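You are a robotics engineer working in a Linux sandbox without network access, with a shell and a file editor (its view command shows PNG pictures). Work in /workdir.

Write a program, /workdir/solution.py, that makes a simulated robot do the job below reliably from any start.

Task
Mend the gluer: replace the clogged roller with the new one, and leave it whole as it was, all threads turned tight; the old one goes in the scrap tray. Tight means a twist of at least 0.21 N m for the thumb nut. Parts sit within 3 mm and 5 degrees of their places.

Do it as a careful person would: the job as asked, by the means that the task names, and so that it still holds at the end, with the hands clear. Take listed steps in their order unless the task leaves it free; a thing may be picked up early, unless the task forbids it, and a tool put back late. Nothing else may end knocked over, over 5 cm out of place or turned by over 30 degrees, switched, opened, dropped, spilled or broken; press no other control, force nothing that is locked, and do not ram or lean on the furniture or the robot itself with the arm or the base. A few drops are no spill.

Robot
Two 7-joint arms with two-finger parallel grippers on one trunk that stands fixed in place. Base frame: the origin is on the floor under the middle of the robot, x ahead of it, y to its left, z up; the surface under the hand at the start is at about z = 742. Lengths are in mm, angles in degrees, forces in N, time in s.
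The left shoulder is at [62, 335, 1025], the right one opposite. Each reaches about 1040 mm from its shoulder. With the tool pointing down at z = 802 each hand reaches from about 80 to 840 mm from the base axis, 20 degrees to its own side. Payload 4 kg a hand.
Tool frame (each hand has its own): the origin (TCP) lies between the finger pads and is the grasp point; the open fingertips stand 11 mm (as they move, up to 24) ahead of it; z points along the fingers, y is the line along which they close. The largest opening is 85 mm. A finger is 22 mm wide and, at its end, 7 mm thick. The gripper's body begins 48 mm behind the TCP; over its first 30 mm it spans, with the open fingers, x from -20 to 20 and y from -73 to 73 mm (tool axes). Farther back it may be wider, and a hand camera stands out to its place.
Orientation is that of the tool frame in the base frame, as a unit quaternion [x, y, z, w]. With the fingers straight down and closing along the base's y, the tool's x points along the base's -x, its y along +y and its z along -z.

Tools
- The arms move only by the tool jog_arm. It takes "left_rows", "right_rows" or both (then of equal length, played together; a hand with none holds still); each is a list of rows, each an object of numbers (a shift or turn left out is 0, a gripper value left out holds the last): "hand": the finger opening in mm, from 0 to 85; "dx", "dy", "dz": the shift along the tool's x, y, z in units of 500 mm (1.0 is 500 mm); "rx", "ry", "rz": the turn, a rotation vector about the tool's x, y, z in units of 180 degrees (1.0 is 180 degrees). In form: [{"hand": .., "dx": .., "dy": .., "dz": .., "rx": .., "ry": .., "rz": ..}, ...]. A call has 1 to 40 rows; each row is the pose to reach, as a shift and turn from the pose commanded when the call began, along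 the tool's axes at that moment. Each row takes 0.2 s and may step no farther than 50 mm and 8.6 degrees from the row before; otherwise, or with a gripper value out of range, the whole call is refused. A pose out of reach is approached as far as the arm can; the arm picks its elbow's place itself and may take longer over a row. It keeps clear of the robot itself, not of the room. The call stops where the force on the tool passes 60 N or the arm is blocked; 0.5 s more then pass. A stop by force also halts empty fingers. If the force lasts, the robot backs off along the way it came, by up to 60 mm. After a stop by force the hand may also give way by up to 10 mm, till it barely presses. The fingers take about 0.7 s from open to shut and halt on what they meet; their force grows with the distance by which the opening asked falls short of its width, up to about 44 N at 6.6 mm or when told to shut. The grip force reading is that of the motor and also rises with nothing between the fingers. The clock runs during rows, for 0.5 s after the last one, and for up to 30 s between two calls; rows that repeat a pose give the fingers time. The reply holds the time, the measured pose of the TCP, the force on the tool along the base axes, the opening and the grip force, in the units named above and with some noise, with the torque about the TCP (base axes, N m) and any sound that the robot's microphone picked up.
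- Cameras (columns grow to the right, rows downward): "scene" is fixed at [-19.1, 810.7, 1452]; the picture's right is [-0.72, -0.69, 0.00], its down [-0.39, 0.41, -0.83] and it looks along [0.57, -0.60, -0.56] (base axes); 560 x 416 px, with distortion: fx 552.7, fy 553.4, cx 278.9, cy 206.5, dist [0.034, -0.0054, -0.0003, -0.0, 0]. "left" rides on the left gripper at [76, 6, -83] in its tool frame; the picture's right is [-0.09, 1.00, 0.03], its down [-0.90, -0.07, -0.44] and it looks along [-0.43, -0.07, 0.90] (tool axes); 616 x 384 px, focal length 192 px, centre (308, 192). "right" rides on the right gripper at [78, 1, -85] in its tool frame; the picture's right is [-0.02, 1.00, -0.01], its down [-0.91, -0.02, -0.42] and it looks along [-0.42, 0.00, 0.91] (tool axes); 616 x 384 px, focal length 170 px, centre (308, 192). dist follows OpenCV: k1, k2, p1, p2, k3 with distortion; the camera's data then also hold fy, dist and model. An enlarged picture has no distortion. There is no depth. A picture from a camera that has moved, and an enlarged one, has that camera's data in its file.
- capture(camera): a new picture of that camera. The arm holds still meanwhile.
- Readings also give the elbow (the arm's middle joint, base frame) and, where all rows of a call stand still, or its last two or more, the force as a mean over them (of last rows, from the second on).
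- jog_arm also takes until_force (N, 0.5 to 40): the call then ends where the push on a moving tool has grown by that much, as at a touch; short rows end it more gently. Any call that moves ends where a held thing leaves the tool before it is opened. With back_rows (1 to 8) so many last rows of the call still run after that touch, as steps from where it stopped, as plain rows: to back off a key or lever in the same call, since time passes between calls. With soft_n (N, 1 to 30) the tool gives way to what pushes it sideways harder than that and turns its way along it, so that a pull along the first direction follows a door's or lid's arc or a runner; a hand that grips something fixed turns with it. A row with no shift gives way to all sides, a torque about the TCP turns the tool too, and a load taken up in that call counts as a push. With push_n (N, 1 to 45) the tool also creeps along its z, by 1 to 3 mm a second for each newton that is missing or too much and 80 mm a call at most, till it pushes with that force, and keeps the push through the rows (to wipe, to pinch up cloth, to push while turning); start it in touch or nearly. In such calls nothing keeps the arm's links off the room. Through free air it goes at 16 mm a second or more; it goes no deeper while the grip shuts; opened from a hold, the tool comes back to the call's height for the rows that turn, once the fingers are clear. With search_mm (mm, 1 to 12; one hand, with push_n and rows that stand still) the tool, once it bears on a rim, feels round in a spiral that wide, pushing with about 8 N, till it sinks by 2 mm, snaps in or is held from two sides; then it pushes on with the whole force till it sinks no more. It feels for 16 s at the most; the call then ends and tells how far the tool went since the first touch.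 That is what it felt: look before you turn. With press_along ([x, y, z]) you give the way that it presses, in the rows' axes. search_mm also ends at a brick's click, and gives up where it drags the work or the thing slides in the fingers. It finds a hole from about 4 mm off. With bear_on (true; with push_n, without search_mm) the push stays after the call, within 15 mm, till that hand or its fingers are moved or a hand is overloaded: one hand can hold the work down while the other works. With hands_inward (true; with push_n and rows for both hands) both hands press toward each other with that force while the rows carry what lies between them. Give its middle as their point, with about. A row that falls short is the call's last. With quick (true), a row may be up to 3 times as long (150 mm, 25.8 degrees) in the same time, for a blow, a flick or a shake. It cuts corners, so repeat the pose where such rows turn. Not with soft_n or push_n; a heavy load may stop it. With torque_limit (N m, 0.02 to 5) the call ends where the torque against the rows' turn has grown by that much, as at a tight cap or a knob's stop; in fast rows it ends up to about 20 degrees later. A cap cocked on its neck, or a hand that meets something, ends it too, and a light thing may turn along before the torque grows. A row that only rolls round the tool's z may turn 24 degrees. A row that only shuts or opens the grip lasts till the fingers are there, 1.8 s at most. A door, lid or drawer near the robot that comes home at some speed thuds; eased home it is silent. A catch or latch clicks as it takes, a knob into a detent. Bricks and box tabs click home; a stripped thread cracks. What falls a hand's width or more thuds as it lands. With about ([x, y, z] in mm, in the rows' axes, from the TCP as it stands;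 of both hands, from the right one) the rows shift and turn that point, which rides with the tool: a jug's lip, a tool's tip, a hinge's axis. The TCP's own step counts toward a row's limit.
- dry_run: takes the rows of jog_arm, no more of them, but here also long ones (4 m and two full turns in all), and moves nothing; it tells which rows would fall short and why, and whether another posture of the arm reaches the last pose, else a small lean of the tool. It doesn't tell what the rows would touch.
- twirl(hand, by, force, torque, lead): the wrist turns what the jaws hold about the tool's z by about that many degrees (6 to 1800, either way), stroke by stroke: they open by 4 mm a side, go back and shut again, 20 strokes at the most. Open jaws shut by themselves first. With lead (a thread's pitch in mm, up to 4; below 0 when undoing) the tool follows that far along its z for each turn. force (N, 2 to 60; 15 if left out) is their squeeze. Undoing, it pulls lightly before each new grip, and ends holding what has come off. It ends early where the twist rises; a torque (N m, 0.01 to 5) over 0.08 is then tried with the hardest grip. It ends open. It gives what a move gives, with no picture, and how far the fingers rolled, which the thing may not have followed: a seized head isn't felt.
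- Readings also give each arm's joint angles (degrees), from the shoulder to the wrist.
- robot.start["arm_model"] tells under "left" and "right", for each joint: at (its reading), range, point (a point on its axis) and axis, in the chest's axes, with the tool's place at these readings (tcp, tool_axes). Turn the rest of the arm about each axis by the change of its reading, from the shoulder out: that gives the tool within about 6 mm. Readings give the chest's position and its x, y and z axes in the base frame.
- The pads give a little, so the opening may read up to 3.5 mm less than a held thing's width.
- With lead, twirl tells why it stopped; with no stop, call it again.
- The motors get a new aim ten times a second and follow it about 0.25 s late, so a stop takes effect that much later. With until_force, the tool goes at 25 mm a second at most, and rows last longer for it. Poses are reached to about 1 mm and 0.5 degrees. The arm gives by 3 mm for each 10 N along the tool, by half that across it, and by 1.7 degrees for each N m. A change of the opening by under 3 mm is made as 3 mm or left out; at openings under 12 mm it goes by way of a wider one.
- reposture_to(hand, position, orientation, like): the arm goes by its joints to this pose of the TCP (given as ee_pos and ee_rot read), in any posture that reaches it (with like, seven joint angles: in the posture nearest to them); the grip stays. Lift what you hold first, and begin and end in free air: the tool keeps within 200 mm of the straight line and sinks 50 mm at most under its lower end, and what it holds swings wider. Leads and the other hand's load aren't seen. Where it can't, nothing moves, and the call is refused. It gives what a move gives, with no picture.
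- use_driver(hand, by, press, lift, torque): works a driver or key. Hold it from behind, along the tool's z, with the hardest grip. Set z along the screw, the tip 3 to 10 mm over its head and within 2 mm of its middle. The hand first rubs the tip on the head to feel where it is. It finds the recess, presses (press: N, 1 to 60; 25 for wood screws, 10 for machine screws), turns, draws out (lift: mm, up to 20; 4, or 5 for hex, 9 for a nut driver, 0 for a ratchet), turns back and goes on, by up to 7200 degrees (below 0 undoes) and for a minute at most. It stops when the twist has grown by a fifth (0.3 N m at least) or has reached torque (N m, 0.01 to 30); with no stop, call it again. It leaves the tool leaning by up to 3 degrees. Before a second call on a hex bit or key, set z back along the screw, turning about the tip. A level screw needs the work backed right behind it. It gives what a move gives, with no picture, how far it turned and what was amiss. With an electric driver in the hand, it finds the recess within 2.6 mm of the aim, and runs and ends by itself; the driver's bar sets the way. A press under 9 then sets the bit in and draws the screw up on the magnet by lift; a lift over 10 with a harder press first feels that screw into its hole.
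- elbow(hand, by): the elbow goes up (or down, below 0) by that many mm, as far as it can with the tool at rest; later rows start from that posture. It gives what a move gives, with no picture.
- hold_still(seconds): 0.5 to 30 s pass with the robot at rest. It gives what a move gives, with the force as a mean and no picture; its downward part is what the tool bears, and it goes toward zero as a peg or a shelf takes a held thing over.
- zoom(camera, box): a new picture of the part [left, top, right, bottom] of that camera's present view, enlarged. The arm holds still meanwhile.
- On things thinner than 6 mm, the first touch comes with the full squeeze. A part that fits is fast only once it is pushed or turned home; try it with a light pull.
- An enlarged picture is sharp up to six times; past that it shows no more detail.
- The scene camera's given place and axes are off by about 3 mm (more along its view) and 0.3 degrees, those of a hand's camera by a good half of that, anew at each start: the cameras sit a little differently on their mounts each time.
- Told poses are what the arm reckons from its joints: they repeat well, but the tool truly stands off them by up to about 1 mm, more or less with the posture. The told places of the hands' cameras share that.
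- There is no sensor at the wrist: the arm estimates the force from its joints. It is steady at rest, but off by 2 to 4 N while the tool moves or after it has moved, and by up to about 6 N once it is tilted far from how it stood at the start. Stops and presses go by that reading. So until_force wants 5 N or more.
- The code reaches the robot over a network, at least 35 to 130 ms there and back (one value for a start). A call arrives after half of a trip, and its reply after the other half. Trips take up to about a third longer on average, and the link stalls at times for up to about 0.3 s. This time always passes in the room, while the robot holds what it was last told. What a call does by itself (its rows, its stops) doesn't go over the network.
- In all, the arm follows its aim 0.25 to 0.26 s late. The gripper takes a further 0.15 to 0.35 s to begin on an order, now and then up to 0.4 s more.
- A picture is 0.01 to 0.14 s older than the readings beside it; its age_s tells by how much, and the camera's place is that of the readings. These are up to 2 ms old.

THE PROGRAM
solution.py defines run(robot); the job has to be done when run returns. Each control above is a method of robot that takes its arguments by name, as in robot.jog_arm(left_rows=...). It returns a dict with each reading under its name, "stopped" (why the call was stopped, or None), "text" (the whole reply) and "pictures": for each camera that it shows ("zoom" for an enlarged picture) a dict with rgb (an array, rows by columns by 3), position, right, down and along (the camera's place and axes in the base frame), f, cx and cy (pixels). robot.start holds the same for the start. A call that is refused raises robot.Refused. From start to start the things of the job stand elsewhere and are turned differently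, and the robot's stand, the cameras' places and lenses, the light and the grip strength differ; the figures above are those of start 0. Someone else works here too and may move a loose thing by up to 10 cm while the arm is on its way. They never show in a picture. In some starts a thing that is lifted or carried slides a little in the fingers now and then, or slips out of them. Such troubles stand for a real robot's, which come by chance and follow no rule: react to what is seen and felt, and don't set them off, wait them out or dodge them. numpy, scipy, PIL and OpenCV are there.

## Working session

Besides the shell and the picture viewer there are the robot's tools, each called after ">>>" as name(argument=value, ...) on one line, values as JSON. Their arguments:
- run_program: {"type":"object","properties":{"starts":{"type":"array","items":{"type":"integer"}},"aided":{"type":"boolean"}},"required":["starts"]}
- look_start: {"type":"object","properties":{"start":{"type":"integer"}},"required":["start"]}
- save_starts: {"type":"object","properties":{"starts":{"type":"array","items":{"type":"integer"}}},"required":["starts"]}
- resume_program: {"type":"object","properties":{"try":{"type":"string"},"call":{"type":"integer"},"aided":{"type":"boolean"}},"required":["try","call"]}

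Start 0 reads:
clock: 0.0
left_ee_pos: [446.6, 440.6, 1085.1]
left_ee_rot: [0.001, 1.0, 0.001, 0.0]
left_force: [0.1, 0.1, 0.0]
left_moment: [-0.01, 0.02, -0.01]
left_grip_width: 85.3
left_grasp_force: 0.1
left_joint angles: [25.2, 16.4, 56.0, 86.5, -13.5, 84.3, -148.9]
left_elbow: [175.0, 285.0, 1427.1]
right_ee_pos: [373.3, -42.6, 1098.7]
right_ee_rot: [0.0, 1.0, -0.001, 0.0]
right_force: [-0.1, -0.2, 0.0]
right_moment: [-0.02, -0.03, 0.04]
right_grip_width: 85.3
right_grasp_force: 0.2
right_joint angles: [40.0, 15.6, -3.2, 78.5, 0.9, 86.0, 136.9]
right_elbow: [150.0, -262.0, 1430.1]
chest position: [0.1, 0.1, 1024.8]
chest axes: [[1.0, -0.0002, 0.0], [0.0002, 1.0, 0.0], [0.0, 0.0, 1.0]]
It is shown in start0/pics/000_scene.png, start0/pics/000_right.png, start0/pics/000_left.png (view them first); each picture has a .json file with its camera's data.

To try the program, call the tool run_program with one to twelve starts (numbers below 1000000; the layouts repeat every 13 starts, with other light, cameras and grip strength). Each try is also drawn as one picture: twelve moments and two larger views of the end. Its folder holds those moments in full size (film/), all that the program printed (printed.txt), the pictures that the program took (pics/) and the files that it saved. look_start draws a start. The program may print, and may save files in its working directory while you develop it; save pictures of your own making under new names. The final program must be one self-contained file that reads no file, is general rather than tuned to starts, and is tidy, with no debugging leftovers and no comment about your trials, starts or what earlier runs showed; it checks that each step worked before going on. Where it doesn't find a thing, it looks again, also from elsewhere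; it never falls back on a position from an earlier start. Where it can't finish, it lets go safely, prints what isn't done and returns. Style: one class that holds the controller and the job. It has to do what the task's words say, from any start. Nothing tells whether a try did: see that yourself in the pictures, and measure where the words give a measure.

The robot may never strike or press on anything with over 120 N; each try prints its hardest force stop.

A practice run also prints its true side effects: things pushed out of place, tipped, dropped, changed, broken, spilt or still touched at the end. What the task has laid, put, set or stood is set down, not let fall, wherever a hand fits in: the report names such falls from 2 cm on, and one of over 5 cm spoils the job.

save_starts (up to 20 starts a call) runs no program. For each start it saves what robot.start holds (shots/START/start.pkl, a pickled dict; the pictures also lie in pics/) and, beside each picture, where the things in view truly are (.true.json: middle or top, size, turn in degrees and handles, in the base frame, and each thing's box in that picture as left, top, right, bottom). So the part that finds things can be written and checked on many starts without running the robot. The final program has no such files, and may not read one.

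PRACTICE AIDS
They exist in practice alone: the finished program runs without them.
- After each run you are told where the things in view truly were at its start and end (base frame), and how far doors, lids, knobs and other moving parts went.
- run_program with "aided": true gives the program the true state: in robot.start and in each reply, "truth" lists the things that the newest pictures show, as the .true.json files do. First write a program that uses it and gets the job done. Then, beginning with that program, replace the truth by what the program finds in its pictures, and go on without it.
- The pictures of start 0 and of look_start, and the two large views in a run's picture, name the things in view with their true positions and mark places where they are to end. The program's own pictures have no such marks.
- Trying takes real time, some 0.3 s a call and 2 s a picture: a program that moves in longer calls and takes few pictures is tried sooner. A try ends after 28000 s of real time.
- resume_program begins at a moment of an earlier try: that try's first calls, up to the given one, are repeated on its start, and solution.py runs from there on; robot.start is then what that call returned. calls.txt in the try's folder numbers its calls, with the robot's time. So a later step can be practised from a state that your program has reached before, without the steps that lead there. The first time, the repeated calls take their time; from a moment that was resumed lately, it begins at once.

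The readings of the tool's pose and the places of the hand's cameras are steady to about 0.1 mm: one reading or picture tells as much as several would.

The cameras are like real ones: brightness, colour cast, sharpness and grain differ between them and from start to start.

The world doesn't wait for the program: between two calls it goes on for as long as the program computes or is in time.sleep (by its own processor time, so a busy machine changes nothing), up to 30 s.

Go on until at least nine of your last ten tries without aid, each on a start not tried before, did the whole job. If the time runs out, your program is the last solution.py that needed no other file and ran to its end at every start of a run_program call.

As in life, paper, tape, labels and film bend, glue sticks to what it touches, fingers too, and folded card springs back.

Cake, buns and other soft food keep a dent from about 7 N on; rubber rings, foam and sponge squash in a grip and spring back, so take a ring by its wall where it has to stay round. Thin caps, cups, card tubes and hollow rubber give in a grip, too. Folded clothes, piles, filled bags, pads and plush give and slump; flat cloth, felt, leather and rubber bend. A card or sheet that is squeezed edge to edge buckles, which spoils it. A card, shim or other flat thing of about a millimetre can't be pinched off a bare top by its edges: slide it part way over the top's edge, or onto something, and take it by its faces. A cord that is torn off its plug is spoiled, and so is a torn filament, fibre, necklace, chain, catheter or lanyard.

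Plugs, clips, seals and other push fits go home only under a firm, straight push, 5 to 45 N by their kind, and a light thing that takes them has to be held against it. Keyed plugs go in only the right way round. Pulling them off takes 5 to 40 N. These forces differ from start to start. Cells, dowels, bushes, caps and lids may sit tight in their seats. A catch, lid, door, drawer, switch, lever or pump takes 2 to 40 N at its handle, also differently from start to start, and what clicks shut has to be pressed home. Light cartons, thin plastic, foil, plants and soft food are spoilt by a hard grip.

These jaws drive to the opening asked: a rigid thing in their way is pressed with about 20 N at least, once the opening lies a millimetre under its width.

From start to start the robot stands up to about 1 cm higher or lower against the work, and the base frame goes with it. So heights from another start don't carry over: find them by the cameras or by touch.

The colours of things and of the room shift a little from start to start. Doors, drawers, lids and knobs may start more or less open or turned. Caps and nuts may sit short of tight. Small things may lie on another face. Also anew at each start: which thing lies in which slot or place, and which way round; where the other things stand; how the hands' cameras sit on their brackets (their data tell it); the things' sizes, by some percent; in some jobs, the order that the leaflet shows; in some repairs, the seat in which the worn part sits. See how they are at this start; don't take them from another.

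```bash
cd /workdir; ls -laR . | head -50; for f in start0/pics/*.json; do echo $f; cat $f; echo; done; nproc; python3 -V; python3 -c "import cv2, scipy, numpy; print(cv2.__version__, scipy.__version__, numpy.__version__)"
```

```text
.:
total 16
drwxr-xr-x  4 agent agent 4096 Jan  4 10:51 .
drwxr-xr-x 22 root  root  4096 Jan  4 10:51 ..
drwxr-xr-x  2 agent agent 4096 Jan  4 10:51 pics
drwxr-xr-x  3 agent agent 4096 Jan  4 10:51 start0

./pics:
total 8
drwxr-xr-x 2 agent agent 4096 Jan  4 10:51 .
drwxr-xr-x 4 agent agent 4096 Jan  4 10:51 ..

./start0:
total 12
drwxr-xr-x 3 agent agent 4096 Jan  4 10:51 .
drwxr-xr-x 4 agent agent 4096 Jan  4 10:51 ..
drwxr-xr-x 2 agent agent 4096 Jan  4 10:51 pics

./start0/pics:
total 1056
drwxr-xr-x 2 agent agent   4096 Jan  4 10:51 .
drwxr-xr-x 3 agent agent   4096 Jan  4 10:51 ..
-rw-r--r-- 1 agent agent    198 Jan  1  1970 000_left.json
-rw-r--r-- 1 agent agent 373892 Jan  1  1970 000_left.png
-rw-r--r-- 1 agent agent    196 Jan  1  1970 000_right.json
-rw-r--r-- 1 agent agent 325135 Jan  1  1970 000_right.png
-rw-r--r-- 1 agent agent    271 Jan  1  1970 000_scene.json
-rw-r--r-- 1 agent agent 356348 Jan  1  1970 000_scene.png
start0/pics/000_left.json
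{"position": [371.9, 445.5, 1167.8], "right": [0.0915, 0.9954, -0.0275], "down": [0.8959, -0.0702, 0.4387], "along": [0.4349, -0.0647, -0.8982], "f": 192.0, "cx": 308.0, "cy": 192.0, "age_s": 0.093}
start0/pics/000_right.json
{"position": [297.0, -42.7, 1183.3], "right": [0.0215, 0.9997, 0.0107], "down": [0.9053, -0.0239, 0.4241], "along": [0.4242, 0.0005, -0.9055], "f": 169.6, "cx": 308.0, "cy": 192.0, "age_s": 0.111}
start0/pics/000_scene.json
{"position": [-19.1, 810.7, 1452.0], "right": [-0.721, -0.693, 0.0], "down": [-0.3901, 0.4059, -0.8265], "along": [0.5727, -0.5959, -0.5629], "f": 552.7, "cx": 278.9, "cy": 206.5, "fy": 553.4, "dist": [0.034, -0.0054, -0.0003, -0.0, 0], "model": "radial", "age_s": 0.094}
2
Python 3.13.15
4.12.0 1.16.1 2.3.5
```

View /workdir/start0/pics/000_scene.png

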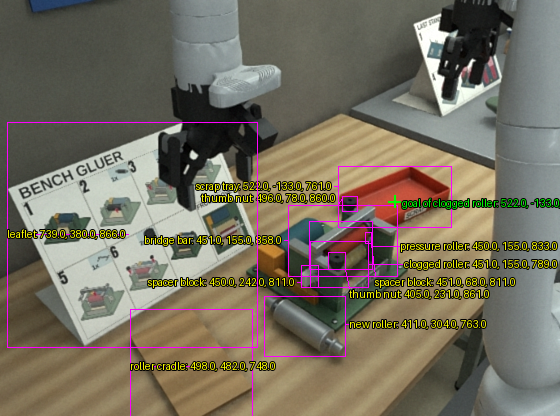

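View /workdir/start0/pics/000_right.png

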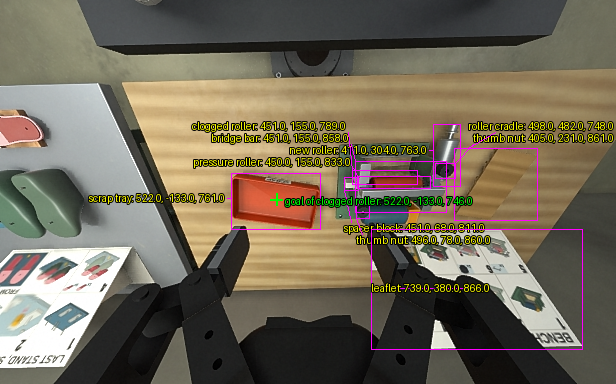

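View /workdir/start0/pics/000_left.png

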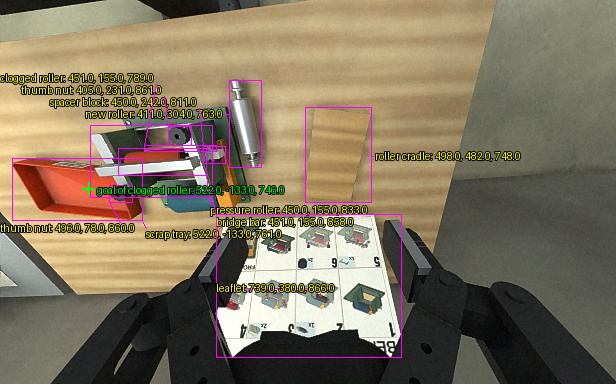

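>>> save_starts(starts=[0,1,2,3,4,5,6,7,8,9,10,11,12,13,14,15,16,17,18,19])

```text
shots/0: start.pkl, pics/000_scene.true.json, pics/000_right.true.json, pics/000_left.true.json
shots/1: start.pkl, pics/000_scene.true.json, pics/000_right.true.json, pics/000_left.true.json
shots/2: start.pkl, pics/000_scene.true.json, pics/000_right.true.json, pics/000_left.true.json
shots/3: start.pkl, pics/000_scene.true.json, pics/000_right.true.json, pics/000_left.true.json
shots/4: start.pkl, pics/000_scene.true.json, pics/000_right.true.json, pics/000_left.true.json
shots/5: start.pkl, pics/000_scene.true.json, pics/000_right.true.json, pics/000_left.true.json
shots/6: start.pkl, pics/000_scene.true.json, pics/000_right.true.json, pics/000_left.true.json
shots/7: start.pkl, pics/000_scene.true.json, pics/000_right.true.json, pics/000_left.true.json
shots/8: start.pkl, pics/000_scene.true.json, pics/000_right.true.json, pics/000_left.true.json
shots/9: start.pkl, pics/000_scene.true.json, pics/000_right.true.json, pics/000_left.true.json
shots/10: start.pkl, pics/000_scene.true.json, pics/000_right.true.json, pics/000_left.true.json
shots/11: start.pkl, pics/000_scene.true.json, pics/000_right.true.json, pics/000_left.true.json
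shots/12: start.pkl, pics/000_scene.true.json, pics/000_right.true.json, pics/000_left.true.json
shots/13: start.pkl, pics/000_scene.true.json, pics/000_right.true.json, pics/000_left.true.json
shots/14: start.pkl, pics/000_scene.true.json, pics/000_right.true.json, pics/000_left.true.json
shots/15: start.pkl, pics/000_scene.true.json, pics/000_right.true.json, pics/000_left.true.json
shots/16: start.pkl, pics/000_scene.true.json, pics/000_right.true.json, pics/000_left.true.json
shots/17: start.pkl, pics/000_scene.true.json, pics/000_right.true.json, pics/000_left.true.json
shots/18: start.pkl, pics/000_scene.true.json, pics/000_right.true.json, pics/000_left.true.json
shots/19: start.pkl, pics/000_scene.true.json, pics/000_right.true.json, pics/000_left.true.json
```

```bash
cd /workdir; ls shots/0/pics; cat shots/0/pics/000_scene.true.json; echo; python3 -c "
import pickle
s=pickle.load(open('shots/0/start.pkl','rb'))
for k,v in s.items():
    if k=='pictures':
        for c,p in v.items(): print(c,{a:(b if a!='rgb' else b.shape) for a,b in p.items()})
    else: print(k,repr(v))
"
```

```text
000_left.json
000_left.png
000_left.true.json
000_right.json
000_right.png
000_right.true.json
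000_scene.json
000_scene.png
000_scene.true.json
{"time_s": 0.0, "things": [{"name": "new roller", "centre": [411.0, 304.0, 763.0], "size": [166.0, 41.0, 41.0], "yaw": -180.0, "tilt": 0, "foot_top_z": [742.0, 784.0], "box": [264, 296, 345, 356]}, {"name": "pressure roller", "centre": [450.0, 155.0, 833.0], "size": [166.0, 41.0, 41.0], "yaw": -90.0, "tilt": 1, "foot_top_z": [812.0, 854.0], "box": [309, 221, 372, 269]}, {"name": "spacer block", "centre": [451.0, 68.0, 811.0], "size": [41.0, 28.0, 25.0], "yaw": -90.0, "tilt": 0, "foot_top_z": [799.0, 823.0], "box": [365, 232, 371, 243]}, {"name": "spacer block", "centre": [450.0, 242.0, 811.0], "size": [41.0, 28.0, 25.0], "yaw": 90.0, "tilt": 0, "foot_top_z": [799.0, 823.0], "box": [301, 265, 318, 287]}, {"name": "bridge bar", "centre": [451.0, 155.0, 858.0], "size": [174.0, 117.0, 30.0], "yaw": -90.0, "tilt": 0, "foot_top_z": [843.0, 873.0], "box": [288, 205, 397, 276]}, {"name": "thumb nut", "centre": [496.0, 78.0, 860.0], "size": [27.0, 27.0, 19.0], "yaw": -90.0, "tilt": 0, "foot_top_z": [850.0, 869.0], "box": [342, 196, 357, 211]}, {"name": "thumb nut", "centre": [405.0, 231.0, 861.0], "size": [27.0, 27.0, 19.0], "yaw": -1.0, "tilt": 0, "foot_top_z": [852.0, 871.0], "box": [328, 252, 345, 269]}, {"name": "clogged roller", "centre": [451.0, 155.0, 789.0], "size": [166.0, 41.0, 41.0], "yaw": -90.0, "tilt": 1, "foot_top_z": [768.0, 811.0], "box": [310, 241, 368, 287]}, {"name": "scrap tray", "top": [522.0, -133.0, 746.0], "size": [220.0, 116.0], "yaw": -101.0}, {"name": "roller cradle", "centre": [498.0, 482.0, 748.0], "size": [113.0, 202.0, 11.0], "yaw": -101.0, "tilt": 180, "foot_top_z": [742.0, 753.0], "box": [130, 309, 252, 417]}, {"name": "scrap tray", "centre": [522.0, -133.0, 761.0], "size": [231.0, 129.0, 38.0], "yaw":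 -101.0, "tilt": 0, "foot_top_z": [742.0, 780.0], "box": [338, 166, 451, 227]}, {"name": "leaflet", "centre": [739.0, 380.0, 866.0], "size": [393.0, 180.0, 248.0], "yaw": -91.0, "tilt": 0, "foot_top_z": [742.0, 991.0], "box": [7, 122, 257, 347]}]}
stopped None
text 'clock: 0.0\nleft_ee_pos: [446.6, 440.6, 1085.1]\nleft_ee_rot: [0.001, 1.0, 0.001, 0.0]\nleft_force: [0.1, 0.1, 0.0]\nleft_moment: [-0.01, 0.02, -0.01]\nleft_grip_width: 85.3\nleft_grasp_force: 0.1\nleft_joint angles: [25.2, 16.4, 56.0, 86.5, -13.5, 84.3, -148.9]\nleft_elbow: [175.0, 285.0, 1427.1]\nright_ee_pos: [373.3, -42.6, 1098.7]\nright_ee_rot: [0.0, 1.0, -0.001, 0.0]\nright_force: [-0.1, -0.2, 0.0]\nright_moment: [-0.02, -0.03, 0.04]\nright_grip_width: 85.3\nright_grasp_force: 0.2\nright_joint angles: [40.0, 15.6, -3.2, 78.5, 0.9, 86.0, 136.9]\nright_elbow: [150.0, -262.0, 1430.1]\nchest position: [0.1, 0.1, 1024.8]\nchest axes: [[1.0, -0.0002, 0.0], [0.0002, 1.0, 0.0], [0.0, 0.0, 1.0]]'
clock 0.0
left_ee_pos [446.6, 440.6, 1085.1]
left_ee_rot [0.001, 1.0, 0.001, 0.0]
left_force [0.1, 0.1, 0.0]
left_moment [-0.01, 0.02, -0.01]
left_grip_width 85.3
left_grasp_force 0.1
left_joint angles [25.2, 16.4, 56.0, 86.5, -13.5, 84.3, -148.9]
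left_elbow [175.0, 285.0, 1427.1]
right_ee_pos [373.3, -42.6, 1098.7]
right_ee_rot [0.0, 1.0, -0.001, 0.0]
right_force [-0.1, -0.2, 0.0]
right_moment [-0.02, -0.03, 0.04]
right_grip_width 85.3
right_grasp_force 0.2
right_joint angles [40.0, 15.6, -3.2, 78.5, 0.9, 86.0, 136.9]
right_elbow [150.0, -262.0, 1430.1]
chest position [0.1, 0.1, 1024.8]
chest axes [[1.0, -0.0002, 0.0], [0.0002, 1.0, 0.0], [0.0, 0.0, 1.0]]
scene {'position': array([ -19.1,  810.7, 1452. ]), 'right': array([-0.721, -0.693,  0.   ]), 'down': array([-0.3901,  0.4059, -0.8265]), 'along': array([ 0.5727, -0.5959, -0.5629]), 'f': 552.7, 'cx': 278.9, 'cy': 206.5, 'fy': 553.4, 'dist': array([ 0.034 , -0.0054, -0.0003, -0.    ,  0.    ]), 'model': 'radial', 'age_s': 0.094, 'rgb': (416, 560, 3)}
right {'position': array([ 297. ,  -42.7, 1183.3]), 'right': array([0.0215, 0.9997, 0.0107]), 'down': array([ 0.9053, -0.0239,  0.4241]), 'along': array([ 4.242e-01,  5.000e-04, -9.055e-01]), 'f': 169.6, 'cx': 308.0, 'cy': 192.0, 'age_s': 0.111, 'rgb': (384, 616, 3)}
left {'position': array([ 371.9,  445.5, 1167.8]), 'right': array([ 0.0915,  0.9954, -0.0275]), 'down': array([ 0.8959, -0.0702,  0.4387]), 'along': array([ 0.4349, -0.0647, -0.8982]), 'f': 192.0, 'cx': 308.0, 'cy': 192.0, 'age_s': 0.093, 'rgb': (384, 616, 3)}
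arm_model {'left': {'at': [25.24, 16.37, 56.02, 86.53, -13.48, 84.27, -148.89], 'range': [[-175.0, 175.0], [-126.0, 126.0], [-175.0, 175.0], [2.0, 145.0], [-175.0, 175.0], [-117.0, 117.0], [-175.0, 175.0]], 'point': [[60.0, 330.0, -128.4], [62.3, 334.9, 0.0], [118.7, 315.3, 201.8], [175.4, 284.7, 402.2], [356.1, 386.2, 380.1], [446.5, 440.5, 369.6], [446.6, 440.6, 202.1]], 'axis': [[0.0, 0.0, -1.0], [0.4264, 0.9045, 0.0], [0.255, -0.1202, 0.9594], [-0.4813, 0.8448, 0.2338], [0.8525, 0.5132, -0.0991], [-0.5156, 0.8569, 0.0018], [-0.0004, 0.0019, -1.0]], 'slides': [False, False, False, False, False, False, False], 'tcp': [446.5, 440.9, 60.1], 'tool_axes': [[-1.0, 0.0014, 0.0004], [0.0014, 1.0, 0.0019], [-0.0004, 0.0019, -1.0]]}, 'right': {'at': [40.04, 15.56, -3.2, 78.51, 0.87, 86.04, 136.86], 'range': [[-175.0, 175.0], [-126.0, 126.0], [-175.0, 175.0], [2.0, 145.0], [-175.0, 175.0], [-117.0, 117.0], [-175.0, 175.0]], 'point': [[60.0, -330.0, -128.4], [63.5, -334.1, 0.0], [110.8, -302.7, 202.7], [149.6, -261.7, 405.4], [296.8, -114.8, 390.9], [373.7, -42.4, 383.4], [373.5, -42.4, 215.9]], 'axis': [[0.0, 0.0, 1.0], [-0.6434, 0.7656, 0.0], [-0.2053, -0.1725, -0.9634], [-0.6836, 0.7298, 0.015], [-0.7273, -0.6827, 0.0704], [-0.6844, 0.7291, -0.0002], [0.0009, 0.0011, 1.0]], 'slides': [False, False, False, False, False, False, False], 'tcp': [373.4, -42.6, 73.9], 'tool_axes': [[-1.0, -0.0009, 0.0009], [-0.0009, 1.0, -0.0011], [-0.0009, -0.0011, -1.0]]}}
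```

```bash
cd /workdir; mkdir -p v; python3 -c "
import pickle,cv2,numpy as np
ims=[]
for i in range(13):
    s=pickle.load(open(f'shots/{i}/start.pkl','rb'))
    im=s['pictures']['scene']['rgb'][:,:,::-1].copy()
    print(i,im.shape,s['pictures']['scene']['position'],s['pictures']['scene']['along'],s['left_ee_pos'],s['right_ee_pos'])
    cv2.putText(im,str(i),(10,30),0,1,(0,255,255),2)
    ims.append(cv2.resize(im,(560,416)))
cv2.imwrite('v/a.png',np.vstack([np.hstack(ims[0:3]),np.hstack(ims[3:6])]))
cv2.imwrite('v/b.png',np.vstack([np.hstack(ims[6:9]),np.hstack(ims[9:12])]))
"
```

```text
0 (416, 560, 3) [ -19.1  810.7 1452. ] [ 0.5727 -0.5959 -0.5629] [446.6, 440.6, 1085.1] [373.3, -42.6, 1098.7]
1 (416, 560, 3) [ 123.3  121.5 1873.2] [ 0.3657  0.0351 -0.9301] [393.4, 238.4, 1105.9] [357.5, -117.6, 1148.9]
2 (416, 560, 3) [ 169.8 -302.  1830.5] [ 0.3242  0.2448 -0.9138] [369.0, 72.7, 1149.1] [442.4, -314.6, 1063.5]
3 (416, 560, 3) [   7.2  866.9 1462.6] [ 0.5247 -0.6441 -0.5567] [448.9, 306.4, 1106.2] [362.8, -100.6, 1142.0]
4 (416, 560, 3) [ -20.9  870.9 1810.3] [ 0.4521 -0.5481 -0.7037] [505.1, 198.8, 1035.0] [514.4, -175.4, 1044.5]
5 (416, 560, 3) [ -78.9  803.1 1544.5] [ 0.5684 -0.514  -0.6424] [367.2, 464.8, 1165.5] [376.4, 21.8, 1042.4]
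6 (416, 560, 3) [  65.4 1020.9 1582.8] [ 0.4902 -0.7148 -0.4987] [426.2, 173.7, 1117.8] [431.9, -157.7, 1144.2]
7 (416, 560, 3) [ 131.3 1113.1 1571.1] [ 0.4482 -0.5934 -0.6686] [502.0, 560.6, 1056.9] [371.6, 59.3, 1042.7]
8 (416, 560, 3) [ 342.   134.  1841.4] [ 0.3189  0.0542 -0.9462] [452.7, 414.9, 1126.9] [375.3, -26.1, 1069.2]
9 (416, 560, 3) [ 286.2  248.  1898.1] [ 0.3268  0.125  -0.9368] [396.9, 455.8, 1160.5] [371.1, 60.9, 1051.9]
10 (416, 560, 3) [  89.5 1167.9 1592. ] [ 0.3492 -0.7648 -0.5414] [433.0, 155.0, 1081.0] [416.2, -196.6, 1141.7]
11 (416, 560, 3) [ 318.1   11.7 2254.8] [ 0.1782  0.2854 -0.9417] [427.5, 458.4, 1148.6] [376.5, 7.0, 1080.6]
12 (416, 560, 3) [ 179.5   38.3 1897.2] [ 0.3217  0.1001 -0.9416] [375.2, 266.5, 1140.2] [445.6, -113.8, 1079.6]
```

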